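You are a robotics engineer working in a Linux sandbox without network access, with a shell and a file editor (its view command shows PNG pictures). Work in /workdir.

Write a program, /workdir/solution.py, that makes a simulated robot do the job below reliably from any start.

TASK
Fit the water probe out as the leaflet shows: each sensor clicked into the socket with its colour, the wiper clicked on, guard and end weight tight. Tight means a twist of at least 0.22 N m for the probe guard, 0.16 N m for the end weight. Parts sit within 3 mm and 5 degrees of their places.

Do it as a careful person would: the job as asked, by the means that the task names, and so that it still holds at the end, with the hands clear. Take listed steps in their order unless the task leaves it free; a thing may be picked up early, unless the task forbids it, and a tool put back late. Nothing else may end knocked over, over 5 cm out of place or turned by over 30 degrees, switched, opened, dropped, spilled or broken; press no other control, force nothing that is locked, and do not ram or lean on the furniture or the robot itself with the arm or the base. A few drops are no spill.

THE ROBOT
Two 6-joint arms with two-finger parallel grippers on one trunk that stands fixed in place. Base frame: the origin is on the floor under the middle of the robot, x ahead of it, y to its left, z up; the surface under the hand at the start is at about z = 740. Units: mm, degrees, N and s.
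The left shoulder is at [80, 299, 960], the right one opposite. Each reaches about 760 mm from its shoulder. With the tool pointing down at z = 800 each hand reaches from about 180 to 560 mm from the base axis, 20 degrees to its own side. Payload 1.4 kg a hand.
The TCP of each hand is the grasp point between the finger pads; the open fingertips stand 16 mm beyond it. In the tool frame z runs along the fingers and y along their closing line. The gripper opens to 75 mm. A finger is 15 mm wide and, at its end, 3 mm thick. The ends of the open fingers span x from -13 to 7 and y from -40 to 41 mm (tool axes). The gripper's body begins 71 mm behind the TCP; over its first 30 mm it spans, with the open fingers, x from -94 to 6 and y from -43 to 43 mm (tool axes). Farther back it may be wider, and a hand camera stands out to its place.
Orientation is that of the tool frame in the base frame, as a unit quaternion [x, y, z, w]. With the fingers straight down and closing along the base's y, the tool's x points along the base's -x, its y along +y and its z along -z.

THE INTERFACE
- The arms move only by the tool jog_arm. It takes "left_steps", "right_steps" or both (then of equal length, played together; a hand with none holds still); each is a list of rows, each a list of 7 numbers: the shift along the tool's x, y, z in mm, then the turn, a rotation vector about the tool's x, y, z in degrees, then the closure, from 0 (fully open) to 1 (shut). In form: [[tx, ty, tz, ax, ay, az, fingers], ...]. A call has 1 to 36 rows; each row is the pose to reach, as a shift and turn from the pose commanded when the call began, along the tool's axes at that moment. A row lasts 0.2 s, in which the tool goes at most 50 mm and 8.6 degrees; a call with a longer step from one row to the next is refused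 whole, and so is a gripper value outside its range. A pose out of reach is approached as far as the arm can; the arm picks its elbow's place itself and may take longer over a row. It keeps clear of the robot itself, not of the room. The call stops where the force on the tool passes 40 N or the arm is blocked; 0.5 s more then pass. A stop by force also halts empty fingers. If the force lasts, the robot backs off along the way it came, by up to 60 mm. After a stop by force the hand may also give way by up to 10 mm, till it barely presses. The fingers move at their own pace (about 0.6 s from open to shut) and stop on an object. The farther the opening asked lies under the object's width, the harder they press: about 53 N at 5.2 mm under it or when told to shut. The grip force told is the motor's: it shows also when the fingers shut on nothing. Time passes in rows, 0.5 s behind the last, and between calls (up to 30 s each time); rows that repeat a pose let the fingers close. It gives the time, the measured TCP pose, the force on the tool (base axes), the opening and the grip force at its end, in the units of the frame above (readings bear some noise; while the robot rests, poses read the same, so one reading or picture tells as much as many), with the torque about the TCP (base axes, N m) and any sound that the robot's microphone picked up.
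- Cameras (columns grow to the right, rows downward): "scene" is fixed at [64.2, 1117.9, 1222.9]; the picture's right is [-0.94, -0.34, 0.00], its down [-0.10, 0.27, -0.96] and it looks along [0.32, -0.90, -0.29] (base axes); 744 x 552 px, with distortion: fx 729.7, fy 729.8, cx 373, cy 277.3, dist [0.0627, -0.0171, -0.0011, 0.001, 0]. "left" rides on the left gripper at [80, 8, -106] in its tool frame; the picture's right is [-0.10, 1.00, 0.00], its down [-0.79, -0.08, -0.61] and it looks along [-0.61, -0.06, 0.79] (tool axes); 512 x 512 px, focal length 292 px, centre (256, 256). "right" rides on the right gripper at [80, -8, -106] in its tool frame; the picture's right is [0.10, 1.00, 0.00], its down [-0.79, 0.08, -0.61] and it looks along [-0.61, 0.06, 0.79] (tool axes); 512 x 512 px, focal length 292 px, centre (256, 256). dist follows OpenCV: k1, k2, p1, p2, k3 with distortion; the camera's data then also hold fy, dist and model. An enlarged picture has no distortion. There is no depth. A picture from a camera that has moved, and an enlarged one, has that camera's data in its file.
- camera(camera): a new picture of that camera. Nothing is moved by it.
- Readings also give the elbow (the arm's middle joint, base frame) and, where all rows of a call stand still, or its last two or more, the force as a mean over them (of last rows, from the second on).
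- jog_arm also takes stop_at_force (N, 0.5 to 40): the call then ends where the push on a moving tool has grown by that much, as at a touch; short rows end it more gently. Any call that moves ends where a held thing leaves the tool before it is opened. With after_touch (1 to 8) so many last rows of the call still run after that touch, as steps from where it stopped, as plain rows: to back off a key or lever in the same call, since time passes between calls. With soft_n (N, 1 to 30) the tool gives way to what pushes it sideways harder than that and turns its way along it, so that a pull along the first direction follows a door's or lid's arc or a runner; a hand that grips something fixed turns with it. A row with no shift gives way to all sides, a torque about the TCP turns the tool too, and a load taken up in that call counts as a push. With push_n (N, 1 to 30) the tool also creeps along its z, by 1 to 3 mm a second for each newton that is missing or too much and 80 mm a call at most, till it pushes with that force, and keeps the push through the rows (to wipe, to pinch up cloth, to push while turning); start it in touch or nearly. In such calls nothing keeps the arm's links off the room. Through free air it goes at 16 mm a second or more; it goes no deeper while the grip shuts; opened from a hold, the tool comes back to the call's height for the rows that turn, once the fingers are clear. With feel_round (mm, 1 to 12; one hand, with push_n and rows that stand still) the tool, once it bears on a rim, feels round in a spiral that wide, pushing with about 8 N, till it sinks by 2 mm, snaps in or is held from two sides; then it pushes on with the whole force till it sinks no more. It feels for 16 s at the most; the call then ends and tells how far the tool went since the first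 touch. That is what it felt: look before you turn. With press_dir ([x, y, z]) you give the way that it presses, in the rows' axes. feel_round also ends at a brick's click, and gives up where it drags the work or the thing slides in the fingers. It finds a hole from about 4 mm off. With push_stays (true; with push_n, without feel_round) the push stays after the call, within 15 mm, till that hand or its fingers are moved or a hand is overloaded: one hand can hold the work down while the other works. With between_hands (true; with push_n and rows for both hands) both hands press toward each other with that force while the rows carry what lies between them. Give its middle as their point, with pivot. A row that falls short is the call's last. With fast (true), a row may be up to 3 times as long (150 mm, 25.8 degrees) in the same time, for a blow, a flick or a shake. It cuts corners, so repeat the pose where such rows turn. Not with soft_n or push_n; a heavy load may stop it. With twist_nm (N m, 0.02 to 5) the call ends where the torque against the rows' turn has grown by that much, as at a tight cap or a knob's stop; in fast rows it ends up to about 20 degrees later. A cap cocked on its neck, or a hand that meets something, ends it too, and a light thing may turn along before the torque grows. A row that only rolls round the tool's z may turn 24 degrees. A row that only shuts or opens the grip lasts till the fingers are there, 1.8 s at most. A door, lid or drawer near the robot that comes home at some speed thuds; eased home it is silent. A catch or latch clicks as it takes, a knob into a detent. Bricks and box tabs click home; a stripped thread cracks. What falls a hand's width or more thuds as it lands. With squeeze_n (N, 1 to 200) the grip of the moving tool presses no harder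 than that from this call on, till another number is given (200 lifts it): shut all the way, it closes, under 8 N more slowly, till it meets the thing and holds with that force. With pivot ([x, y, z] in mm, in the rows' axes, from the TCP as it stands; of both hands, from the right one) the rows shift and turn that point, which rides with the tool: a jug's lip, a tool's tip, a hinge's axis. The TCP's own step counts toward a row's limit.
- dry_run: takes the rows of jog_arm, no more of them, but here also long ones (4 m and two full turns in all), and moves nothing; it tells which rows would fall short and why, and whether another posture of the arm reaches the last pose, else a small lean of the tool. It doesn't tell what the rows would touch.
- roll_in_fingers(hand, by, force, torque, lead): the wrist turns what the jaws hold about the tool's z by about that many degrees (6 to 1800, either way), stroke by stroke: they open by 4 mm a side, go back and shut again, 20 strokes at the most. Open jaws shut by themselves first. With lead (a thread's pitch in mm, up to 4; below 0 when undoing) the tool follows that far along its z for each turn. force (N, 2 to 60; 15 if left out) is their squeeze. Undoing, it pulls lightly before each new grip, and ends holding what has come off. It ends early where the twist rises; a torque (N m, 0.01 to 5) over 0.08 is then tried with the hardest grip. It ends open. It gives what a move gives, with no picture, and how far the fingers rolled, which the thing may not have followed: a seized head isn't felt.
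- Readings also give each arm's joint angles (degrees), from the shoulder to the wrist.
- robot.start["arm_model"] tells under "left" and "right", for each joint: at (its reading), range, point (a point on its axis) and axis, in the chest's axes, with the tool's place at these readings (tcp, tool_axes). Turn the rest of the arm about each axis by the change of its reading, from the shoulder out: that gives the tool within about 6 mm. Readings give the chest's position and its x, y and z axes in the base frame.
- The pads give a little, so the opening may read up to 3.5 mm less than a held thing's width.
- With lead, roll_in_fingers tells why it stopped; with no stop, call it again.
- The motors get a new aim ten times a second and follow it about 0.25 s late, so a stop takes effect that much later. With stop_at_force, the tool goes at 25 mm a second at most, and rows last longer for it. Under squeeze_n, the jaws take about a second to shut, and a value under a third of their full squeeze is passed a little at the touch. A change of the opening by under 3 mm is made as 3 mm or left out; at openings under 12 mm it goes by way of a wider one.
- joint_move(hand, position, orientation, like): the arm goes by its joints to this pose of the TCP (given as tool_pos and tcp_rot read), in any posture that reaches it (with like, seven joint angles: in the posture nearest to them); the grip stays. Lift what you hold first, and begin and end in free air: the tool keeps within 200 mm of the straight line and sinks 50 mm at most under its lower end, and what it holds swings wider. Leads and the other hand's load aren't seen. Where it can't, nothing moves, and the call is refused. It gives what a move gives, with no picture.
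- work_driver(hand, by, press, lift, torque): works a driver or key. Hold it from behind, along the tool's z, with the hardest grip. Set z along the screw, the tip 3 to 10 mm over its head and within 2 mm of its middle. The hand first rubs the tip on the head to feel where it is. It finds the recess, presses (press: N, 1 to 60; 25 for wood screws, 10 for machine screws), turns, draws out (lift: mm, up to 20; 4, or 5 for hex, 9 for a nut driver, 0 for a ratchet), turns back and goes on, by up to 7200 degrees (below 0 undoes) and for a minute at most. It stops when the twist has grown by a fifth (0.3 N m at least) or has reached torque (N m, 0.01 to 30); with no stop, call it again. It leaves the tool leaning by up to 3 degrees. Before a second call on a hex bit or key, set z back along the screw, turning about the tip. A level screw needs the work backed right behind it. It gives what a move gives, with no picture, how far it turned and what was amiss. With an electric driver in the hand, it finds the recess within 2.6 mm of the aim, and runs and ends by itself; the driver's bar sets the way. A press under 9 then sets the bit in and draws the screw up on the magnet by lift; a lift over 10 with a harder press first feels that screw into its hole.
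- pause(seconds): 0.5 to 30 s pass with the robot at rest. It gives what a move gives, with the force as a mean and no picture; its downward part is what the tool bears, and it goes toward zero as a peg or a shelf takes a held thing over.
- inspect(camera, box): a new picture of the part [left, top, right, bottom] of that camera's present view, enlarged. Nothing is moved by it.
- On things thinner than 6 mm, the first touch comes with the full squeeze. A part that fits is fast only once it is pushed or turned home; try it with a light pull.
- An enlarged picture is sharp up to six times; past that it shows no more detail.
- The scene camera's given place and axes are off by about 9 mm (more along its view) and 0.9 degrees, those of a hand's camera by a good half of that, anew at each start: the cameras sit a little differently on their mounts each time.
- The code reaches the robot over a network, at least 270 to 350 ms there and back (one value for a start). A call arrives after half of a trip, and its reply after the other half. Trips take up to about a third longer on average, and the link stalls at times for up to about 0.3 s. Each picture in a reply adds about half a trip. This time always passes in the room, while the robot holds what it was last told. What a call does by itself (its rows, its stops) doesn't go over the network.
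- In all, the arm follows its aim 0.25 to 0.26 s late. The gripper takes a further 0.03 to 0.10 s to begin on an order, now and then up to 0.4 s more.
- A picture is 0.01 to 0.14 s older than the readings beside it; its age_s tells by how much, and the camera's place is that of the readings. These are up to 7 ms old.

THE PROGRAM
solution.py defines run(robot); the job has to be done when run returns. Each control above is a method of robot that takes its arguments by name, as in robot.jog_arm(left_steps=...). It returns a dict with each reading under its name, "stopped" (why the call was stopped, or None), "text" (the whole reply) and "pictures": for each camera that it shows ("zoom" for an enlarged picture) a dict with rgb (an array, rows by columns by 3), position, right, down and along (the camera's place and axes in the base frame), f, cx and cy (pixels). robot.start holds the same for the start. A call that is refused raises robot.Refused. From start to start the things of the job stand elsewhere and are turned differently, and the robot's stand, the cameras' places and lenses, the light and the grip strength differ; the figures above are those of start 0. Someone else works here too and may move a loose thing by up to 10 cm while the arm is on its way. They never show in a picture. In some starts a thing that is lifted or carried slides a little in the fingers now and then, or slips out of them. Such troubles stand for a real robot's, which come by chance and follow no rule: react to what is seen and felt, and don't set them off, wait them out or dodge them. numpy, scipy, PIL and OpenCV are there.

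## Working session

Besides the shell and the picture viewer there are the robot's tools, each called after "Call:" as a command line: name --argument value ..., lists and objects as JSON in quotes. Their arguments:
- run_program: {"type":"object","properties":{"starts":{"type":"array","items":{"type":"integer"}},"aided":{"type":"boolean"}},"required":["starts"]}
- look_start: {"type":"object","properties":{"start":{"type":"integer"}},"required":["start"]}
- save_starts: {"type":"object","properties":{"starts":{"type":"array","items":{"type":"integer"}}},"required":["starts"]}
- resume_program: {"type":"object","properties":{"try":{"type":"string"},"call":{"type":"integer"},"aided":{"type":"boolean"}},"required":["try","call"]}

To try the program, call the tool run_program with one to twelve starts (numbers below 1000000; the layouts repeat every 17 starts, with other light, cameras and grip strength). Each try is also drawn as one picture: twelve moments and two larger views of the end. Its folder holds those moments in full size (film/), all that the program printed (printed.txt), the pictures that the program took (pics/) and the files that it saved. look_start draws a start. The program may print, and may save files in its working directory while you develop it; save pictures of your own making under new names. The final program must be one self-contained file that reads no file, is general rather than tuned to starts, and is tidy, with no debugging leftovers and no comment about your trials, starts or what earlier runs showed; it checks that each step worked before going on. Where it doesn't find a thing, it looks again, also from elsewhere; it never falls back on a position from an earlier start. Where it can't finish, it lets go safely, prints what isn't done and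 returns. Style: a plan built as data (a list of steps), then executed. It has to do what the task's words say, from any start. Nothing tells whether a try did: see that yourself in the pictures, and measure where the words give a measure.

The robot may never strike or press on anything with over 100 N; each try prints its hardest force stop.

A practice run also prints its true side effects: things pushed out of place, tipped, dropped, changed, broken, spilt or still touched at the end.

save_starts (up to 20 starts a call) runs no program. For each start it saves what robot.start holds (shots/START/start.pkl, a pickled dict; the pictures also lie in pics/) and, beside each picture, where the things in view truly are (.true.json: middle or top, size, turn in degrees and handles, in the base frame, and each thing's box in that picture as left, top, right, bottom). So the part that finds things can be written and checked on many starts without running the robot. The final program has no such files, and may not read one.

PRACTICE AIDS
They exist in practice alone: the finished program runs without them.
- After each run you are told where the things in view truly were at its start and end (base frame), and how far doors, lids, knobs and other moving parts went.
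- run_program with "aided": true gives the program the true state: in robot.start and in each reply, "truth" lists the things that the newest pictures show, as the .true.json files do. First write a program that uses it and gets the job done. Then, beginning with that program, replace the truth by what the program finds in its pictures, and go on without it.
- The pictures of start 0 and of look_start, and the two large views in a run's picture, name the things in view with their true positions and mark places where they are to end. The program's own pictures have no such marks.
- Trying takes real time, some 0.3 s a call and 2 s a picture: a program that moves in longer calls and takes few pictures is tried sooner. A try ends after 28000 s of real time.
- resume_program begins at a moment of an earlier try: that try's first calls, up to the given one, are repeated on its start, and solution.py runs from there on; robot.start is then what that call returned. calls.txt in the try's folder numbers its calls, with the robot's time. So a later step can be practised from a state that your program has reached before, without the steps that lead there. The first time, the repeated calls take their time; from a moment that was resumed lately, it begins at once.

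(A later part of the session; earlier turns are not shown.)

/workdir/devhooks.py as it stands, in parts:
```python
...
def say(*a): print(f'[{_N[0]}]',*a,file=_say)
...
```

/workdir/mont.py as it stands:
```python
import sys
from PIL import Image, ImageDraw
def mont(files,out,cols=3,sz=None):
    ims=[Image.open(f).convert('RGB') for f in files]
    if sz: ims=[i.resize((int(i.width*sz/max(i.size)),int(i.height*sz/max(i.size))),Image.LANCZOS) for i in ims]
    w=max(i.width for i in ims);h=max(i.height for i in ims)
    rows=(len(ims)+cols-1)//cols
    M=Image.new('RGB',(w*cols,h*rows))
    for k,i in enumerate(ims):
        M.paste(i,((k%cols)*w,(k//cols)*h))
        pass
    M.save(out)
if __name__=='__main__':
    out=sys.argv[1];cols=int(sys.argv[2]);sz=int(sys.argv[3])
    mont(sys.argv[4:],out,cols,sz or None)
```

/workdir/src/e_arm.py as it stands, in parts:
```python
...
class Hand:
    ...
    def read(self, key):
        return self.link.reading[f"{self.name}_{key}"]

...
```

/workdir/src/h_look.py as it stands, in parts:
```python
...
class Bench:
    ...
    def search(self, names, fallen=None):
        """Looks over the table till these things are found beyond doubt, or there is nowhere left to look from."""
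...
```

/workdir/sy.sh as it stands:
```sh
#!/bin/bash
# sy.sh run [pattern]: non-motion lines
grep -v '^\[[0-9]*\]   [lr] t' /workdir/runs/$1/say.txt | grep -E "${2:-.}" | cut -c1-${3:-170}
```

Call:
run_program --starts '[57,64,65,67,68,69,70,71,72,73,74,75]' --aided true

```text
start 57: the program ran to its end; ended at 1024 s after 633 calls; force stops 0; side effects: none; picture: runs/065_start57/film.png
truly, at the start (base frame, mm): bumper ring middle [664.0, 9.0, 745.0], turned 36.0 degrees; green oxygen sensor middle [432.0, 258.0, 783.0], turned -77.0 degrees; blue acidity sensor middle [440.0, 223.0, 783.0], turned -77.0 degrees; yellow turbidity sensor middle [448.0, 188.0, 783.0], turned -77.0 degrees; red conductivity sensor middle [456.0, 153.0, 783.0], turned -77.0 degrees; wiper shaft middle [464.0, 117.0, 795.0], turned -77.0 degrees; wiper brush middle [474.0, 72.0, 780.0], turned -77.0 degrees; probe guard middle [489.0, -191.0, 769.0], turned -167.0 degrees; end weight middle [525.0, -362.0, 750.0], turned -115.0 degrees; sensor holder middle [453.0, 166.0, 765.0], turned -77.0 degrees
truly, at the end (base frame, mm): bumper ring middle [560.0, -41.0, 830.0], turned 12.0 degrees; green oxygen sensor middle [572.0, -52.0, 877.0], turned -107.0 degrees; blue acidity sensor middle [548.0, -29.0, 877.0], turned -113.0 degrees; yellow turbidity sensor middle [572.0, -29.0, 877.0], turned -132.0 degrees; red conductivity sensor middle [548.0, -52.0, 877.0], turned -76.0 degrees; wiper shaft middle [560.0, -40.0, 889.0], turned -128.0 degrees; wiper brush middle [560.0, -47.0, 931.0], turned -91.0 degrees; probe guard middle [560.0, -40.0, 902.0], turned -139.0 degrees; end weight middle [560.0, -40.0, 971.0], turned -75.0 degrees
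The probe is fitted out.

start 64: the program ran to its end; ended at 973 s after 557 calls; force stops 0; side effects: none; picture: runs/065_start64/film.png
truly, at the start (base frame, mm): bumper ring middle [342.0, 104.0, 745.0], turned -58.0 degrees; green oxygen sensor middle [490.0, 345.0, 783.0], turned -86.0 degrees; blue acidity sensor middle [492.0, 309.0, 783.0], turned -86.0 degrees; yellow turbidity sensor middle [495.0, 273.0, 783.0], turned -86.0 degrees; red conductivity sensor middle [497.0, 237.0, 783.0], turned -86.0 degrees; wiper shaft middle [499.0, 201.0, 795.0], turned -86.0 degrees; wiper brush middle [503.0, 155.0, 780.0], turned -86.0 degrees; probe guard middle [601.0, -195.0, 769.0], turned 76.0 degrees; end weight middle [623.0, -9.0, 750.0], turned -38.0 degrees; silicone bung middle [470.0, 615.0, 753.0], turned -90.0 degrees; funnel lid middle [535.0, 555.0, 753.0], turned -90.0 degrees
truly, at the end (base frame, mm): bumper ring middle [510.0, 60.0, 830.0], turned -65.0 degrees; green oxygen sensor middle [522.0, 48.0, 877.0], turned -121.0 degrees; blue acidity sensor middle [498.0, 72.0, 877.0], turned -131.0 degrees; yellow turbidity sensor middle [522.0, 72.0, 877.0], turned -156.0 degrees; red conductivity sensor middle [498.0, 48.0, 877.0], turned -95.0 degrees; wiper shaft middle [510.0, 60.0, 889.0], turned -75.0 degrees; wiper brush middle [510.0, 53.0, 931.0], turned -89.0 degrees; probe guard middle [510.0, 60.0, 902.0], turned -171.0 degrees; end weight middle [510.0, 60.0, 971.0], turned -21.0 degrees
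The probe is fitted out.

start 65: the program ran to its end; ended at 1185 s after 709 calls; force stops 0; side effects: none; picture: runs/065_start65/film.png
truly, at the start (base frame, mm): bumper ring middle [624.0, 99.0, 745.0], turned -109.0 degrees; green oxygen sensor middle [327.0, 582.0, 783.0], turned -45.0 degrees; blue acidity sensor middle [353.0, 556.0, 783.0], turned -45.0 degrees; yellow turbidity sensor middle [378.0, 531.0, 783.0], turned -45.0 degrees; red conductivity sensor middle [404.0, 505.0, 783.0], turned -45.0 degrees; wiper shaft middle [429.0, 480.0, 795.0], turned -45.0 degrees; wiper brush middle [462.0, 447.0, 780.0], turned -45.0 degrees; probe guard middle [568.0, 272.0, 769.0], turned 107.0 degrees; end weight middle [318.0, 211.0, 750.0], turned 52.0 degrees; sensor holder middle [394.0, 515.0, 765.0], turned -45.0 degrees; probe leaflet middle [626.0, 589.0, 873.0], turned -34.0 degrees; funnel lid middle [92.0, 735.0, 753.0], turned -45.0 degrees
truly, at the end (base frame, mm): bumper ring middle [424.0, 367.0, 830.0], turned -69.0 degrees; green oxygen sensor middle [441.0, 368.0, 877.0], turned -79.0 degrees; blue acidity sensor middle [408.0, 368.0, 877.0], turned -84.0 degrees; yellow turbidity sensor middle [424.0, 384.0, 877.0], turned -103.0 degrees; red conductivity sensor middle [424.0, 351.0, 877.0], turned -50.0 degrees; wiper shaft middle [424.0, 368.0, 889.0], turned -29.0 degrees; wiper brush middle [429.0, 363.0, 931.0], turned -44.0 degrees; probe guard middle [424.0, 368.0, 902.0], turned 72.0 degrees; end weight middle [424.0, 368.0, 971.0], turned 147.0 degrees; sensor holder middle [394.0, 516.0, 765.0], turned -45.0 degrees; funnel lid middle [92.0, 735.0, 753.0], turned -45.0 degrees
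Trying again: the probe guard is not where it was.
Trying again: the end weight slipped out of the fingers.
The probe is fitted out.

start 67: the program ran to its end; ended at 939 s after 558 calls; force stops 0; side effects: none; picture: runs/065_start67/film.png
truly, at the start (base frame, mm): bumper ring middle [603.0, -249.0, 745.0], turned 18.0 degrees; green oxygen sensor middle [437.0, 287.0, 783.0], turned -82.0 degrees; blue acidity sensor middle [442.0, 251.0, 783.0], turned -82.0 degrees; yellow turbidity sensor middle [447.0, 215.0, 783.0], turned -82.0 degrees; red conductivity sensor middle [451.0, 180.0, 783.0], turned -82.0 degrees; wiper shaft middle [456.0, 144.0, 795.0], turned -82.0 degrees; wiper brush middle [462.0, 98.0, 780.0], turned -82.0 degrees; probe guard middle [424.0, -241.0, 769.0], turned 57.0 degrees; end weight middle [527.0, -431.0, 750.0], turned -124.0 degrees; silicone bung middle [520.0, 515.0, 753.0], turned -90.0 degrees; sensor holder middle [450.0, 194.0, 765.0], turned -82.0 degrees; funnel lid middle [585.0, 455.0, 753.0], turned -90.0 degrees; filter funnel middle [590.0, 575.0, 779.0], turned -90.0 degrees; suction flask middle [555.0, 697.0, 795.0], turned -90.0 degrees
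truly, at the end (base frame, mm): bumper ring middle [561.0, -40.0, 830.0], turned 45.0 degrees; green oxygen sensor middle [572.0, -52.0, 877.0], turned -116.0 degrees; blue acidity sensor middle [548.0, -29.0, 877.0], turned -121.0 degrees; yellow turbidity sensor middle [572.0, -29.0, 877.0], turned -144.0 degrees; red conductivity sensor middle [548.0, -52.0, 877.0], turned -88.0 degrees; wiper shaft middle [560.0, -40.0, 889.0], turned -133.0 degrees; wiper brush middle [560.0, -47.0, 931.0], turned -89.0 degrees; probe guard middle [560.0, -40.0, 902.0], turned -163.0 degrees; end weight middle [560.0, -40.0, 971.0], turned -80.0 degrees
The probe is fitted out.

start 68: the program ran to its end; ended at 958 s after 553 calls; force stops 0; side effects: none; picture: runs/065_start68/film.png
truly, at the start (base frame, mm): bumper ring middle [564.0, 150.0, 745.0], turned 98.0 degrees; green oxygen sensor middle [425.0, 318.0, 783.0], turned -117.0 degrees; blue acidity sensor middle [409.0, 286.0, 783.0], turned -117.0 degrees; yellow turbidity sensor middle [392.0, 254.0, 783.0], turned -117.0 degrees; red conductivity sensor middle [376.0, 222.0, 783.0], turned -117.0 degrees; wiper shaft middle [360.0, 190.0, 795.0], turned -117.0 degrees; wiper brush middle [338.0, 148.0, 780.0], turned -117.0 degrees; probe guard middle [498.0, -343.0, 769.0], turned -101.0 degrees; end weight middle [432.0, -19.0, 750.0], turned 49.0 degrees; sensor holder middle [382.0, 234.0, 765.0], turned -117.0 degrees; funnel lid middle [535.0, 505.0, 753.0], turned -90.0 degrees; silicone bung middle [470.0, 565.0, 753.0], turned -90.0 degrees
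truly, at the end (base frame, mm): bumper ring middle [510.0, 10.0, 830.0], turned 74.0 degrees; green oxygen sensor middle [522.0, -2.0, 877.0], turned -151.0 degrees; blue acidity sensor middle [498.0, 22.0, 877.0], turned -123.0 degrees; yellow turbidity sensor middle [522.0, 22.0, 877.0], turned -147.0 degrees; red conductivity sensor middle [498.0, -2.0, 877.0], turned -114.0 degrees; wiper shaft middle [510.0, 10.0, 889.0], turned -172.0 degrees; wiper brush middle [510.0, 3.0, 931.0], turned -89.0 degrees; probe guard middle [510.0, 10.0, 902.0], turned -162.0 degrees; end weight middle [510.0, 10.0, 971.0], turned 65.0 degrees; silicone bung middle [470.0, 565.0, 753.0], turned -90.0 degrees; sensor holder middle [382.0, 234.0, 765.0], turned -117.0 degrees
The probe is fitted out.

start 69: the program ran to its end; ended at 1030 s after 611 calls; force stops 0; side effects: none; picture: runs/065_start69/film.png
truly, at the start (base frame, mm): bumper ring middle [406.0, -75.0, 745.0], turned -94.0 degrees; green oxygen sensor middle [581.0, 258.0, 783.0], turned -111.0 degrees; blue acidity sensor middle [568.0, 225.0, 783.0], turned -111.0 degrees; yellow turbidity sensor middle [555.0, 191.0, 783.0], turned -111.0 degrees; red conductivity sensor middle [542.0, 158.0, 783.0], turned -111.0 degrees; wiper shaft middle [529.0, 124.0, 795.0], turned -111.0 degrees; wiper brush middle [512.0, 81.0, 780.0], turned -111.0 degrees; probe guard middle [328.0, -255.0, 769.0], turned 126.0 degrees; end weight middle [666.0, -392.0, 750.0], turned -179.0 degrees; silicone bung middle [470.0, 465.0, 753.0], turned -90.0 degrees; filter funnel middle [540.0, 525.0, 779.0], turned -90.0 degrees; funnel lid middle [535.0, 405.0, 753.0], turned -90.0 degrees; suction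 flask middle [505.0, 647.0, 795.0], turned -90.0 degrees
truly, at the end (base frame, mm): bumper ring middle [510.0, -90.0, 830.0], turned -111.0 degrees; green oxygen sensor middle [522.0, -102.0, 877.0], turned -145.0 degrees; blue acidity sensor middle [498.0, -79.0, 877.0], turned -148.0 degrees; yellow turbidity sensor middle [522.0, -79.0, 877.0], turned -172.0 degrees; red conductivity sensor middle [498.0, -102.0, 877.0], turned -118.0 degrees; wiper shaft middle [510.0, -90.0, 889.0], turned -150.0 degrees; wiper brush middle [510.0, -97.0, 931.0], turned -90.0 degrees; probe guard middle [510.0, -90.0, 902.0], turned -142.0 degrees; end weight middle [510.0, -90.0, 971.0], turned -144.0 degrees; silicone bung middle [470.0, 465.0, 753.0], turned -90.0 degrees
The probe is fitted out.

start 70: the program ran to its end; ended at 1040 s after 591 calls; force stops 0; side effects: none; picture: runs/065_start70/film.png
truly, at the start (base frame, mm): bumper ring middle [405.0, -367.0, 745.0], turned 98.0 degrees; green oxygen sensor middle [593.0, 307.0, 783.0], turned -117.0 degrees; blue acidity sensor middle [577.0, 274.0, 783.0], turned -117.0 degrees; yellow turbidity sensor middle [561.0, 242.0, 783.0], turned -117.0 degrees; red conductivity sensor middle [545.0, 210.0, 783.0], turned -117.0 degrees; wiper shaft middle [529.0, 178.0, 795.0], turned -117.0 degrees; wiper brush middle [508.0, 136.0, 780.0], turned -117.0 degrees; probe guard middle [535.0, -234.0, 769.0], turned -64.0 degrees; end weight middle [439.0, -75.0, 750.0], turned -114.0 degrees; silicone bung middle [520.0, 565.0, 753.0], turned -90.0 degrees; funnel lid middle [585.0, 505.0, 753.0], turned -90.0 degrees; filter funnel middle [590.0, 625.0, 779.0], turned -90.0 degrees
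truly, at the end (base frame, mm): bumper ring middle [560.0, 10.0, 830.0], turned 135.0 degrees; green oxygen sensor middle [572.0, -2.0, 877.0], turned -147.0 degrees; blue acidity sensor middle [548.0, 21.0, 877.0], turned -153.0 degrees; yellow turbidity sensor middle [572.0, 21.0, 877.0], turned 180.0 degrees; red conductivity sensor middle [548.0, -2.0, 877.0], turned -123.0 degrees; wiper shaft middle [560.0, 10.0, 889.0], turned -133.0 degrees; wiper brush middle [560.0, 3.0, 931.0], turned -90.0 degrees; probe guard middle [560.0, 10.0, 902.0], turned -171.0 degrees; end weight middle [560.0, 10.0, 971.0], turned -99.0 degrees
Trying again: the bumper ring is not where it was.
The probe is fitted out.

start 71: the program ran to its end; ended at 1018 s after 605 calls; force stops 0; side effects: none; picture: runs/065_start71/film.png
truly, at the start (base frame, mm): bumper ring middle [357.0, -27.0, 745.0], turned -64.0 degrees; green oxygen sensor middle [531.0, 250.0, 783.0], turned -112.0 degrees; blue acidity sensor middle [517.0, 217.0, 783.0], turned -112.0 degrees; yellow turbidity sensor middle [504.0, 184.0, 783.0], turned -112.0 degrees; red conductivity sensor middle [490.0, 150.0, 783.0], turned -112.0 degrees; wiper shaft middle [477.0, 117.0, 795.0], turned -112.0 degrees; wiper brush middle [460.0, 74.0, 780.0], turned -112.0 degrees; probe guard middle [627.0, -101.0, 769.0], turned 145.0 degrees; end weight middle [450.0, -197.0, 750.0], turned -59.0 degrees; silicone bung middle [470.0, 515.0, 753.0], turned -90.0 degrees; filter funnel middle [540.0, 575.0, 779.0], turned -90.0 degrees; funnel lid middle [535.0, 455.0, 753.0], turned -90.0 degrees; suction flask middle [505.0, 697.0, 795.0], turned -90.0 degrees; sensor holder middle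 [496.0, 163.0, 765.0], turned -112.0 degrees
truly, at the end (base frame, mm): bumper ring middle [509.0, -40.0, 830.0], turned -76.0 degrees; green oxygen sensor middle [522.0, -52.0, 877.0], turned -147.0 degrees; blue acidity sensor middle [498.0, -29.0, 877.0], turned -148.0 degrees; yellow turbidity sensor middle [522.0, -29.0, 877.0], turned -168.0 degrees; red conductivity sensor middle [498.0, -52.0, 877.0], turned -114.0 degrees; wiper shaft middle [510.0, -40.0, 889.0], turned -163.0 degrees; wiper brush middle [510.0, -47.0, 931.0], turned -89.0 degrees; probe guard middle [510.0, -40.0, 902.0], turned 168.0 degrees; end weight middle [510.0, -40.0, 971.0], turned -44.0 degrees; silicone bung middle [470.0, 515.0, 753.0], turned -90.0 degrees
The probe is fitted out.

start 72: the program ran to its end; ended at 1143 s after 673 calls; force stops 0; side effects: none; picture: runs/065_start72/film.png
truly, at the start (base frame, mm): bumper ring middle [523.0, -282.0, 745.0], turned 63.0 degrees; green oxygen sensor middle [500.0, 262.0, 783.0], turned -103.0 degrees; blue acidity sensor middle [492.0, 227.0, 783.0], turned -103.0 degrees; yellow turbidity sensor middle [484.0, 192.0, 783.0], turned -103.0 degrees; red conductivity sensor middle [476.0, 157.0, 783.0], turned -103.0 degrees; wiper shaft middle [468.0, 122.0, 795.0], turned -103.0 degrees; wiper brush middle [457.0, 76.0, 780.0], turned -103.0 degrees; probe guard middle [540.0, -150.0, 769.0], turned 82.0 degrees; end weight middle [657.0, -3.0, 750.0], turned 26.0 degrees; sensor holder middle [479.0, 170.0, 765.0], turned -103.0 degrees; funnel lid middle [585.0, 555.0, 753.0], turned -90.0 degrees
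truly, at the end (base frame, mm): bumper ring middle [560.0, 59.0, 830.0], turned 103.0 degrees; green oxygen sensor middle [572.0, 48.0, 877.0], turned -126.0 degrees; blue acidity sensor middle [548.0, 71.0, 877.0], turned -138.0 degrees; yellow turbidity sensor middle [572.0, 71.0, 877.0], turned -162.0 degrees; red conductivity sensor middle [548.0, 48.0, 877.0], turned -102.0 degrees; wiper shaft middle [560.0, 60.0, 889.0], turned -77.0 degrees; wiper brush middle [560.0, 53.0, 931.0], turned -90.0 degrees; probe guard middle [560.0, 60.0, 902.0], turned -148.0 degrees; end weight middle [560.0, 60.0, 971.0], turned 34.0 degrees
Trying again: the end weight slipped out of the fingers.
The probe is fitted out.

start 73: the program ran to its end; ended at 1035 s after 612 calls; force stops 1, the hardest at 40 N; side effects: none; picture: runs/065_start73/film.png
truly, at the start (base frame, mm): bumper ring middle [458.0, -236.0, 745.0], turned -123.0 degrees; green oxygen sensor middle [441.0, 296.0, 783.0], turned -103.0 degrees; blue acidity sensor middle [433.0, 261.0, 783.0], turned -103.0 degrees; yellow turbidity sensor middle [425.0, 226.0, 783.0], turned -103.0 degrees; red conductivity sensor middle [417.0, 191.0, 783.0], turned -103.0 degrees; wiper shaft middle [408.0, 156.0, 795.0], turned -103.0 degrees; wiper brush middle [397.0, 110.0, 780.0], turned -103.0 degrees; probe guard middle [618.0, 14.0, 769.0], turned 42.0 degrees; end weight middle [491.0, -87.0, 750.0], turned -93.0 degrees; silicone bung middle [470.0, 665.0, 753.0], turned -90.0 degrees; funnel lid middle [535.0, 605.0, 753.0], turned -90.0 degrees; sensor holder middle [420.0, 204.0, 765.0], turned -103.0 degrees
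truly, at the end (base frame, mm): bumper ring middle [510.0, 111.0, 830.0], turned -95.0 degrees; green oxygen sensor middle [522.0, 98.0, 877.0], turned -129.0 degrees; blue acidity sensor middle [498.0, 122.0, 877.0], turned -146.0 degrees; yellow turbidity sensor middle [522.0, 122.0, 877.0], turned -169.0 degrees; red conductivity sensor middle [498.0, 98.0, 877.0], turned -109.0 degrees; wiper shaft middle [510.0, 110.0, 889.0], turned -74.0 degrees; wiper brush middle [510.0, 103.0, 931.0], turned -89.0 degrees; probe guard middle [510.0, 110.0, 902.0], turned -93.0 degrees; end weight middle [510.0, 110.0, 971.0], turned -79.0 degrees
The probe is fitted out.

start 74: the program ran to its end; ended at 1033 s after 626 calls; force stops 0; side effects: none; picture: runs/065_start74/film.png
truly, at the start (base frame, mm): bumper ring middle [664.0, 9.0, 745.0], turned 36.0 degrees; green oxygen sensor middle [432.0, 258.0, 783.0], turned -77.0 degrees; blue acidity sensor middle [440.0, 223.0, 783.0], turned -77.0 degrees; yellow turbidity sensor middle [448.0, 188.0, 783.0], turned -77.0 degrees; red conductivity sensor middle [456.0, 153.0, 783.0], turned -77.0 degrees; wiper shaft middle [464.0, 117.0, 795.0], turned -77.0 degrees; wiper brush middle [474.0, 72.0, 780.0], turned -77.0 degrees; probe guard middle [489.0, -191.0, 769.0], turned -167.0 degrees; end weight middle [525.0, -362.0, 750.0], turned -115.0 degrees; sensor holder middle [453.0, 166.0, 765.0], turned -77.0 degrees
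truly, at the end (base frame, mm): bumper ring middle [560.0, -40.0, 830.0], turned 21.0 degrees; green oxygen sensor middle [572.0, -52.0, 877.0], turned -108.0 degrees; blue acidity sensor middle [548.0, -29.0, 877.0], turned -116.0 degrees; yellow turbidity sensor middle [572.0, -29.0, 877.0], turned -132.0 degrees; red conductivity sensor middle [548.0, -52.0, 877.0], turned -75.0 degrees; wiper shaft middle [560.0, -40.0, 889.0], turned -122.0 degrees; wiper brush middle [560.0, -47.0, 931.0], turned -89.0 degrees; probe guard middle [560.0, -40.0, 902.0], turned -168.0 degrees; end weight middle [560.0, -40.0, 971.0], turned -75.0 degrees
The probe is fitted out.

start 75: the program ran to its end; ended at 836 s after 641 calls; force stops 15, the hardest at 48 N; side effects: wj guard is still touched; picture: runs/065_start75/film.png
truly, at the start (base frame, mm): bumper ring middle [422.0, -287.0, 745.0], turned 90.0 degrees; green oxygen sensor middle [511.0, 294.0, 783.0], turned -108.0 degrees; blue acidity sensor middle [500.0, 260.0, 783.0], turned -108.0 degrees; yellow turbidity sensor middle [488.0, 225.0, 783.0], turned -108.0 degrees; red conductivity sensor middle [477.0, 191.0, 783.0], turned -108.0 degrees; wiper shaft middle [466.0, 157.0, 795.0], turned -108.0 degrees; wiper brush middle [451.0, 113.0, 780.0], turned -108.0 degrees; probe guard middle [592.0, -256.0, 769.0], turned 77.0 degrees; end weight middle [380.0, -189.0, 750.0], turned -82.0 degrees; silicone bung middle [470.0, 565.0, 753.0], turned -90.0 degrees; funnel lid middle [535.0, 505.0, 753.0], turned -90.0 degrees; sensor holder middle [481.0, 205.0, 765.0], turned -108.0 degrees; suction flask middle [505.0, 747.0, 795.0], turned -90.0 degrees
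truly, at the end (base frame, mm): bumper ring middle [510.0, 10.0, 830.0], turned 120.0 degrees; green oxygen sensor middle [522.0, -2.0, 877.0], turned -142.0 degrees; blue acidity sensor middle [498.0, 21.0, 877.0], turned -148.0 degrees; yellow turbidity sensor middle [522.0, 21.0, 877.0], turned -172.0 degrees; red conductivity sensor middle [498.0, -2.0, 877.0], turned -109.0 degrees; wiper shaft middle [510.0, 10.0, 889.0], turned -103.0 degrees; wiper brush middle [508.0, 3.0, 931.0], turned -105.0 degrees; probe guard middle [227.0, -504.0, 1071.0], turned 177.0 degrees; end weight middle [380.0, -189.0, 750.0], turned -82.0 degrees; silicone bung middle [470.0, 565.0, 753.0], turned -90.0 degrees
Trying again: the blue sensor has not clicked in.
Trying again: the probe is not to be made out.
Trying again: the probe is not to be made out.
Trying again: the probe is not to be made out.
Trying again: the probe is not to be made out.
Trying again: the probe is not to be made out.
Stopped: the probe is not to be made out.
Not done: probe guard, end weight.
```

```bash
cd /workdir && ./sy.sh 065_start75 'STEP|choice|TROUBLE|rel |lowered|press|pull|gauge|gripped|load ' 150 | awk '/STEP blue/{f=1} f' | awk '/STEP wiper shaft/{exit} 1' | head -70; echo ....; ./sy.sh 065_start75 'STEP|choice|TROUBLE|rel |lowered|gauge|gripped|load |probe|look' 170 | awk '/gauge wiper brush/{f=1} f' | head -50
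```

```text
[188] STEP blue sensor 53 284.0
[188] choice blue sensor left 3 22 False
[196] gripped 10.7 [ 1.32  0.16 -0.48]
[199] load blue sensor 0.99 [-0.73  0.3   0.92] [-0.08 -1.33  0.26]
[201] load blue sensor 0.97 [ 0.09 -0.09 -0.  ] [-0.02  0.45  0.07]
[201] rel [ 3.2 -2.1 34.5  0.5  0.6] ('T', 500, 25, 873, -148, 0)
[203] load blue sensor 0.97 [ 0.28  0.19 -0.64] [-0.23  0.04  0.31]
[203] rel [-1.5  1.8 15.8 -0.4  0.3] ('T', 497, 20, 854, -148, 0)
[205] load blue sensor 0.99 [-0.12 -0.17  0.2 ] [ 0.11 -0.07 -0.47]
[205] rel [-2.1 -0.8 15.6  0.3  0. ] ('T', 499, 20, 854, -149, 0)
[207] load blue sensor 0.99 [ 0.12 -0.09 -0.16] [ 0.05  0.22 -0.15]
[207] rel [-0.6  1.1 14.9  0.  -0.6] ('T', 498, 21, 853, -149, 1)
[209] load blue sensor 0.99 [-0.2  -0.1   0.53] [-0.01 -0.01  0.05]
[209] rel [ 0.4 -1.2 16.8 -0.  -0.2] ('T', 499, 22, 855, -148, 0)
[211] load blue sensor 0.88 [ 0.02 -0.07  0.06] [ 0.16  0.03 -0.03]
[211] rel [ 1.2  1.2 15.   0.1 -0.1] ('T', 497, 23, 853, -148, 0)
[217] lowered 12 0 8.5 [-7.8  4.4  5.6] ('T', 500, 20, 848, -149, 2)
[218] load blue sensor 0.89 [ 2.52 -0.12 -3.13] [-0.22  3.64 -0.18]
[218] rel [-1.1 -1.1  9.7 -1.6 -1.3] ('T', 500, 20, 848, -149, 2)
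[223] press 4 [-1.57 -0.35 -4.33] true [-0.52  0.21 -4.67] [ 2.  -0.9  2.6] False
[225] load blue sensor 0.97 [ 4.23 -0.04 -6.47] [-0.39  6.49 -0.24]
[225] rel [-0.6 -0.5  4.6 -4.9 -4.4] ('T', 501, 18, 842, -149, 7)
[228] press 4 [-0.39  0.21 -1.2 ] true [ 0.13  0.2  -0.17] [ 0.   0.3 10.4] False
[230] press 8 [-0.78 -0.2  -2.52] true [ 0.3   0.02 -0.17] [-9.6  7.4 11. ] False
[232] press 12 [-0.96  0.29 -3.85] true [ 0.29  0.06 -0.22] [-6.6  5.6 19.6] False
[234] press 16 [-1.21  1.4  -7.81] true [ 0.33  0.16 -0.23] [-8.9  5.8 21.3] False
[236] press 20 [ -2.65   1.26 -11.32] true [ 0.59 -0.1  -0.09] [-12.2   9.3  23.7] False
[238] press 24 [ -4.5    2.25 -15.18] true [ 0.49  0.02 -0.21] [-13.2   9.6  32.1] False
[241] load blue sensor 0.98 [ 0.23  0.18 -0.91] [-0.03  0.55  0.14]
[241] rel [-0.3 -0.3  4.5 -4.9 -4.7] ('T', 501, 19, 842, -150, 7)
[244] press 4 [-0.09  0.29 -1.21] true [ 0.02 -0.1  -0.07] [-6.9  4.9 16.5] False
[246] press 8 [-0.48  0.17 -3.03] true [ 0.11 -0.21 -0.03] [-12.3   9.5  20. ] False
[248] press 12 [-1.33  0.76 -6.29] true [ 0.17 -0.32  0.04] [-9.7  8.1 20.4] False
[250] press 16 [-2.18  1.24 -9.87] true [ 0.34 -0.39  0.06] [-13.7  10.5  25.8] False
[252] press 20 [ -4.32   2.73 -13.53] true [ 0.23 -0.25  0.  ] [-11.7  10.1  30.9] False
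[255] load blue sensor 0.99 [ 0.01 -0.1  -0.35] [-0.02 -0.01 -0.12]
[255] rel [-0.3 -0.3  4.6 -5.  -4.7] ('T', 501, 18, 842, -150, 7)
[258] press 4 [-0.09  0.31 -1.4 ] true [ 0.01 -0.02 -0.07] [-6.4  5.9 17. ] False
[260] press 8 [-0.27  1.   -2.22] true [ 0.11 -0.16 -0.02] [-10.9   8.2  17.8] False
[262] press 12 [-0.62  1.79 -5.39] true [ 0.19 -0.24  0.02] [-8.3  5.6 21.4] False
[264] press 16 [-2.28  1.96 -9.94] true [ 0.19 -0.16 -0.05] [-10.5   7.3  25.1] False
[266] press 20 [ -3.41   3.56 -13.52] true [ 0.27 -0.1  -0.07] [-13.2   9.7  32.4] False
[269] load blue sensor 0.98 [ 0.07  0.06 -0.6 ] [-0.03  0.16  0.06]
[269] rel [-0.3 -0.2  4.7 -4.9 -4.7] ('T', 501, 18, 842, -150, 7)
[272] press 4 [-0.1   0.3  -0.99] true [ 0.05 -0.14 -0.02] [-10.9   6.3  12.9] False
[274] press 8 [-0.37  0.48 -2.64] true [ 0.21 -0.31  0.09] [-14.2   9.1  19.1] False
[276] press 12 [-1.33  0.53 -6.39] true [ 0.21 -0.39  0.11] [-11.1   7.9  19.2] False
[278] press 16 [-2.49  1.95 -9.62] true [ 0.21 -0.32 -0.  ] [-9.   5.6 22.2] False
[280] press 20 [ -2.94   2.35 -11.99] true [ 0.36 -0.37  0.01] [-14.5   9.6  28.9] False
[283] load blue sensor 0.96 [ 0.26  0.05 -0.82] [-0.03  0.54  0.02]
[283] rel [-0.1 -0.1  4.9 -5.2 -5. ] ('T', 501, 18, 842, -150, 7)
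[283] TROUBLE the blue sensor has not clicked in ('T', 501, 18, 842, -150, 7)
[283] STEP blue sensor 63 404.2
[285] load blue sensor 0.99 [-1.2  -0.05  1.98] [ 0.07 -2.14 -0.14]
[285] rel [13.7 14.8 19.8 -8.  -8.4] ('T', 489, 30, 856, -148, 12)
[287] load blue sensor 1.0 [-0.09 -0.17  0.3 ] [ 0.08  0.16 -0.09]
[287] rel [ 1.9 -0.5 16.1 -0.6 -0.5] ('T', 499, 24, 854, -148, 1)
[289] load blue sensor 0.99 [-0.1   0.08  0.12] [ 0.01 -0.34  0.02]
[289] rel [ 1.1  0.7 15.2  0.1  0.1] ('T', 497, 23, 853, -148, 0)
[291] load blue sensor 0.99 [-0.11 -0.13  0.26] [ 0.05 -0.02 -0.09]
[291] rel [-0.9 -2.1 18.7  0.5  0.4] ('T', 499, 22, 857, -148, 0)
[293] load blue sensor 0.99 [ 0.13  0.03 -0.2 ] [0.11 0.26 0.07]
[293] rel [-0.1 -0.1 17.  -0.2 -0.2] ('T', 498, 22, 855, -148, 0)
[298] lowered 12 0 1.0 [-1.1  0.5  1.4] ('T', 498, 21, 839, -148, 0)
[299] load blue sensor 0.9 [ 0.06  0.05 -0.17] [0.1  0.01 0.13]
[299] rel [-0.5 -0.4  1.2 -0.2  0.3] ('T', 498, 21, 839, -148, 0)
[303] press 4 [-0.6   0.01 -1.19] true [-0.03  0.3  -0.06] [-1.   1.3  5.8] False
[305] press 8 [-0.89  0.29 -2.7 ] true [ 0.11 -0.   -0.16] [-2.   1.5 10.8] False
[307] press 12 [ 0.13  0.19 -4.32] true [ 1.24 -0.78 -0.33] [-6.5  4.7 14.8] False
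[309] press 16 [ 0.14 -0.72 -6.26] true [ 2.46 -1.69 -0.6 ] [-4.6  3.8 17.9] False
....
[414] gauge wiper brush 0.9 [ 0.07 -0.09  0.38] [ 0.02 -0.19  0.38] ('T', 510, 3, 917, -90, 0)
[414] CHECKPOINT 414 probe guard
[414] STEP probe guard 76 572.0
[414] choice probe guard right 4 16 False
[417] look probe guard 0.82 [ 579.31 -323.11  769.13] [ 2.69 -2.42  0.13] [-0.59  0.08 -0.05] ('T', 592, -256, 740, 77, 90)
[419] look probe guard 0.71 [ 579.43 -324.3   769.15] [ 0.12 -1.19  0.02] [ 0.09 -0.02 -0.15] ('T', 592, -256, 740, 77, 90)
[421] gripped 56.2 [-0.45 -0.28  0.  ]
[424] load probe guard 0.39 [1.05 1.96 1.31] [ 0.14  0.92 -0.15]
[425] load probe guard 0.48 [ 3.66 -0.49 -1.83] [-0.11 21.23  0.64]
[427] probe probe guard 0.95 [ 1.35 -0.76  0.6 ] [ 0.13  0.05 -0.17]
[427] load probe guard 0.4 [2.76 2.38 1.78] [-0.06  1.72  0.23]
[428] load probe guard 0.57 [ 8.2  -0.63  7.02] [-0.19  4.81  1.09]
[428] rel [  4.6  -3.6 118.7   2.7  -5. ] ('T', 532, 28, 950, -127, 16)
[430] probe probe guard 0.94 [ 1.96 -1.35  0.06] [ 0.2  -0.06 -0.15]
[430] load probe guard 0.41 [-2.16  2.39 -1.43] [-0.04  0.41 -0.36]
[431] load probe guard 0.55 [-8.78  0.91  9.92] [  0.06 -31.7   -0.03]
[431] rel [  6.9  -8.4 120.8 -17.2  24.4] ('T', 522, 19, 948, -128, 10)
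[433] probe probe guard 0.86 [ 0.76 -0.28  1.11] [0.06 0.23 0.05]
[433] load probe guard 0.47 [ 0.17 -0.03 -0.01] [ 0.12 -0.06 -0.08]
[434] load probe guard 0.53 [-4.6  -1.26  0.16] [ -0.39 -18.1    0.27]
[434] rel [ -0.8  -2.2 118.8 -11.1  15. ] ('T', 539, 29, 929, -124, 41)
[436] probe probe guard 0.85 [-0.52 -0.12  0.37] [ 0.11 -0.04  0.37]
[436] load probe guard 0.51 [ 1.22  0.51 -0.7 ] [ 0.66  1.23 -0.46]
[436] rel [ -0.9  -2.  116.    1.2  -0.4] ('T', 551, 37, 922, -115, 59)
[438] probe probe guard 0.86 [-0.62 -0.14  1.64] [0.28 0.01 0.36]
[438] load probe guard 0.48 [-0.02 -0.13 -0.16] [ 0.29 -0.2  -0.22]
[439] load probe guard 0.59 [-6.65 -0.2   0.31] [ -0.06 -17.08   0.03]
[439] rel [  3.2  -5.2 115.3  -9.2  13.8] ('T', 549, 38, 918, -116, 58)
[441] probe probe guard 0.88 [-0.52  0.27  1.71] [0.26 0.04 0.31]
[441] load probe guard 0.52 [-0.54 -0.46 -0.15] [ 0.12 -0.65 -0.03]
[441] rel [  5.8  -7.8 119.7  -5.7   8.3] ('T', 554, 43, 921, -109, 66)
[448] lowered 110 0 103.4 [5.4 3.5 3.1] ('T', 553, 42, 906, -111, 64)
[449] probe probe guard 0.88 [-0.54 -0.94  0.17] [ 0.24 -0.05  0.29]
[449] load probe guard 0.53 [ 0.08  0.15 -0.55] [ 0.4  -0.4  -0.11]
[449] rel [  5.3  -6.4 105.4  -6.7  10.5] ('T', 553, 42, 906, -111, 64)
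[451] probe probe guard 0.87 [-1.04 -0.35  0.66] [ 0.22 -0.03  0.37]
[451] load probe guard 0.48 [ 0.09  0.17 -0.15] [ 0.25 -0.19 -0.1 ]
[452] load probe guard 0.51 [ 4.72  1.69 -2.49] [-0.2  12.6   0.09]
[452] rel [  4.4  -2.2 107.6   2.2  -2.6] ('T', 555, 43, 909, -108, 67)
[454] probe probe guard 0.85 [-0.16 -2.61  0.73] [0.17 0.09 0.22]
[454] load probe guard 0.52 [ 2.4  -1.15  0.23] [-0.21  2.57  0.11]
[454] rel [  1.3  -0.  113.1   1.1  -2.2] ('T', 553, 41, 916, -111, 63)
[456] probe probe guard 0.86 [ 0.18 -2.59  1.03] [ 0.13 -0.01  0.13]
[456] load probe guard 0.43 [-0.18 -0.06 -0.16] [-0.32  0.12  0.1 ]
[457] load probe guard 0.57 [-2.2   0.4   2.94] [ 0.03 -8.08 -0.07]
[457] rel [  2.9  -1.9 114.2  -4.7   6.3] ('T', 551, 40, 919, -113, 61)
[459] probe probe guard 0.86 [-1.41 -2.58  0.62] [-0.12  0.24  0.29]
[459] load probe guard 0.45 [ 0.35 -0.19 -0.11] [ 0.13  0.47 -0.06]
[460] load probe guard 0.52 [ 0.2  -0.49 -1.  ] [ 0.45 -0.41 -0.18]
[460] rel [  3.1  -3.3 116.8  -1.9   3. ] ('T', 554, 42, 920, -109, 65)
```

```bash
cd /workdir && ./sy.sh 065_start75 'confirm probe guard' 170; d=runs/065_start75/dbg; python3 mont.py tmp/m.png 3 420 $(ls $d/*confirm_guard* | head -1) $d/0417_* $d/0419_* $d/0424_* $d/0427_load* $d/0431_*
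```

```text
[39] confirm probe guard 0.62 [724.  72. 765.] -4 ('T', 592, -256, 740, 77, 90)
[40] confirm probe guard 0.25 [ 551. -212.  783.] 14 ('T', 592, -256, 740, 77, 90)
[48] confirm probe guard 0.31 [702. -46. 782.] 13 ('T', 592, -256, 740, 77, 90)
[49] confirm probe guard 0.23 [ 552. -211.  777.] 8 ('T', 592, -256, 740, 77, 90)
[55] confirm probe guard 0.86 [ 594. -256.  766.] -3 ('T', 592, -256, 740, 77, 90)
```

View /workdir/tmp/m.png

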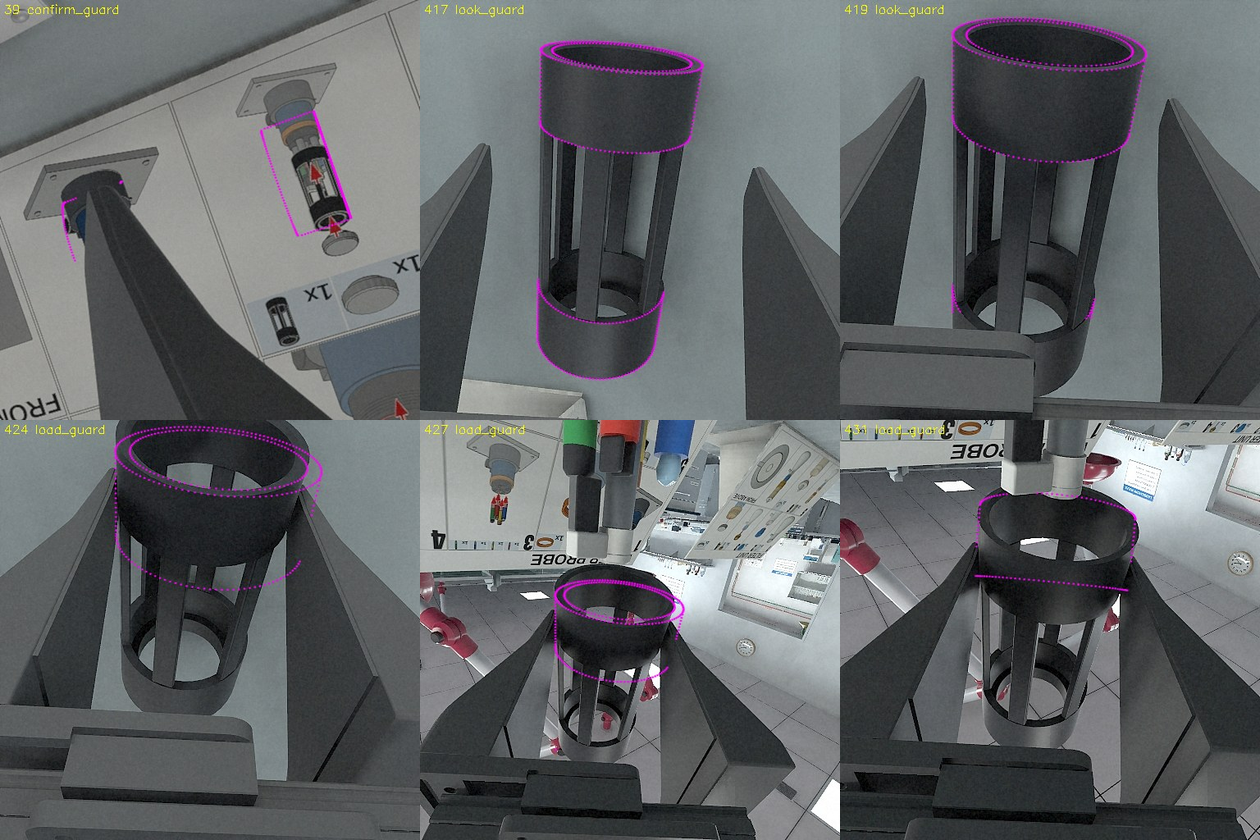

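```bash
cd /workdir && cat > st_gload.py <<'EOF'
import glob,re,sys
for d in sorted(sum((glob.glob(f'/workdir/runs/{p}_*') for p in sys.argv[1:]),[])):
    s=open(d+'/say.txt').read()
    if 'STEP probe guard' not in s: continue
    s=s[s.index('STEP probe guard'):].split('STEP end weight')[0]
    ch=re.findall(r'choice probe guard (\w)\w+ (\d+)',s)
    g=re.search(r"gap (5\d\.\d)/(\S+) \{'squeeze_n': 200",s)
    L=re.findall(r'load probe guard (\S+) \[([^\]]*)\] \[([^\]]*)\]',s)
    print(d[14:],[a+b for a,b in ch],g and g.groups(),' '.join(f"{a}({float(c.split()[1]):.0f})" for a,b,c in L[:9]))
EOF
python3 st_gload.py 062 064 065; grep -E '^\[42[0-6]\]' runs/065_start75/say.txt | cut -c1-200
```

```text
062_start47 ['r6'] ('56.1', '51.6') 0.67(-0) 0.62(-0) 0.65(0) 0.69(-0) 0.72(-0) 0.76(0)
062_start48 ['l16', 'l4'] ('57.1', '51.9') 1.0(-0) 1.0(-0) 0.58(-0) 0.62(-0) 0.63(-0) 0.63(-0) 0.64(-0) 0.61(0) 0.67(0)
062_start49 ['r21', 'r20', 'r6'] ('57.3', '59.7') 0.75(0) 0.74(-0) 0.57(-0) 0.68(-1) 0.65(0) 0.6(0) 0.61(-0) 0.59(0) 0.67(-0)
062_start50 ['r4'] ('57.1', '55.1') 0.59(-0) 0.59(-0) 0.62(0) 0.61(-0) 0.64(0) 0.63(-0) 0.64(0) 0.62(-0) 0.64(0)
062_start51 ['r4'] ('57.0', '53.1') 0.62(0) 0.68(-1) 0.69(1) 0.68(-1) 0.69(-0) 0.63(-0) 0.66(0) 0.64(-0) 0.67(-0)
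062_start52 ['l39', 'r4'] ('57.3', '59.5') 0.91(-0) 0.89(0) 0.65(-0) 0.63(0) 0.64(0) 0.68(0) 0.67(-0) 0.67(0) 0.67(0)
062_start53 ['r4'] ('57.2', '51.6') 0.62(1) 0.63(-1) 0.66(0) 0.65(-0) 0.66(-0) 0.71(0) 0.71(0)
062_start54 ['r26', 'r28', 'r4'] ('56.0', '57.0') 0.81(0) 0.96(-0) 0.66(-0) 0.68(-0) 0.71(0) 0.69(0) 0.65(0) 0.72(-0) 0.65(-0)
062_start55 ['r4'] ('56.4', '58.9') 0.59(-0) 0.58(-0) 0.61(0) 0.6(-0) 0.62(-0) 0.64(-0) 0.62(0) 0.62(0) 0.66(-0)
062_start56 ['r21', 'r20', 'r6'] ('57.2', '58.7') 0.77(-0) 0.79(0) 0.64(-0) 0.6(-0) 0.62(1) 0.63(-0) 0.6(-0) 0.69(0) 0.63(-0)
064_start57 ['r13', 'r4'] ('57.0', '58.1') 0.83(1) 0.89(0) 0.6(-0) 0.55(-0) 0.61(0) 0.6(0) 0.64(-0) 0.62(-1) 0.6(-0)
064_start66 ['r21', 'r6'] ('57.1', '59.3') 0.83(-0) 0.82(0) 0.52(-0) 0.63(-1) 0.64(0) 0.63(0) 0.62(0) 0.62(-0) 0.62(2)
065_start57 ['r13', 'r4'] ('57.3', '58.1') 0.89(-0) 0.8(0) 0.6(0) 0.56(-0) 0.64(0) 0.6(-0) 0.61(-0) 0.58(-0) 0.61(0)
065_start64 ['r6'] ('56.3', '51.6') 0.67(0) 0.66(0) 0.73(0) 0.68(-0) 0.74(-0) 0.71(0) 0.7(-0) 0.76(-0)
065_start65 ['l16', 'l13', 'l4'] ('55.5', '52.1') 0.9(-0) 0.93(-0) 0.62(0) 0.62(-0) 0.64(-0) 0.65(-0) 0.62(0) 0.66(0) 0.65(-0)
065_start67 ['r4'] ('57.2', '54.9') 0.64(-0) 0.57(-0) 0.6(0) 0.59(-0) 0.6(-0) 0.65(-0) 0.68(0) 0.69(-0) 0.69(-0)
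065_start68 ['r4'] ('57.2', '53.5') 0.56(-0) 0.62(-1) 0.62(0) 0.64(0) 0.61(-0) 0.65(0) 0.63(-0) 0.63(-0) 0.61(-0)
065_start69 ['l39', 'r4'] ('57.4', '59.6') 0.86(-0) 0.9(0) 0.62(-0) 0.58(-0) 0.68(1) 0.62(-1) 0.65(1) 0.6(-1) 0.69(0)
065_start70 ['r4'] ('56.9', '51.6') 0.58(0) 0.65(-1) 0.65(0) 0.65(-0) 0.66(0) 0.68(-0) 0.6(-0) 0.64(0) 0.69(0)
065_start71 ['r14', 'r4'] ('56.9', '56.4') 0.91(-0) 0.89(-0) 0.62(1) 0.63(-1) 0.64(0) 0.64(-0) 0.67(0) 0.62(-0)
065_start72 ['r4'] ('56.4', '58.5') 0.59(-0) 0.61(-0) 0.63(0) 0.63(-0) 0.61(-0) 0.62(-0) 0.61(0) 0.66(0)
065_start73 ['r21', 'r6'] ('57.4', '58.7') 0.81(-0) 0.82(0) 0.63(-0) 0.61(-0) 0.62(0) 0.6(1) 0.61(0) 0.61(-0) 0.62(0)
065_start74 ['r13', 'r4'] ('57.1', '58.6') 0.81(0) 0.84(0) 0.61(0) 0.61(-0) 0.6(-0) 0.64(0) 0.63(0) 0.61(-0) 0.69(0)
065_start75 ['r4'] ('56.2', '50.8') 0.39(1) 0.48(21) 0.4(2) 0.57(5) 0.41(0) 0.55(-32) 0.47(-0) 0.53(-18) 0.51(1)
[420]   r t590.1 [ 582.54 -307.27  773.16] n2 err [0.18 0.56 0.48] [-0.24  0.16  0.1 ] F[-0.7, -0.1, 1.3] T[-0.01, 0.05, 0.0] gap 74.6/0.1  stops so far: 4, the hardest at 44 N
[420] reach 0 [0.18 0.56 0.48]
[421]   r t592.1 [ 582.74 -307.47  772.66] n2 err [ 0.38  0.37 -0.02] [-0.24  0.16  0.1 ] F[-0.8, 0.3, 1.9] T[0.02, 0.03, 0.0] gap 56.2/50.8 {'squeeze_n': 200} stops so far: 4, the hardest at 44 N
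[421] gripped 56.2 [-0.45 -0.28  0.  ]
[422]   r t593.3 [ 581.47 -307.97  781.57] n2 err [-1.27 -0.5  -3.09] [0.02 0.18 0.07] F[-0.4, 0.7, -2.2] T[-0.08, -0.04, -0.06] gap 56.2/50.5  stops so far: 4, the hardest at 44 N
[423]   r t594.9 [ 581.47 -307.95  814.86] n4 err [-1.27 -0.49  0.19] [0.02 0.18 0.07] F[-0.7, 0.2, -2.4] T[-0.01, -0.03, 0.0] gap 57.4/0.1  stops so far: 4, the hardest at 44 N
[424] load probe guard 0.39 [1.05 1.96 1.31] [ 0.14  0.92 -0.15]
[425] load probe guard 0.48 [ 3.66 -0.49 -1.83] [-0.11 21.23  0.64]
[426]   r t601.1 [511.9    7.58 981.85] n17 err [ 0.48  1.36 -0.83] [-0.69  0.5  -0.06] F[-3.4, -2.8, 2.4] T[-0.11, 0.14, 0.07] gap 55.3/50.8  stops so far: 4, the hardest at 44 N
```

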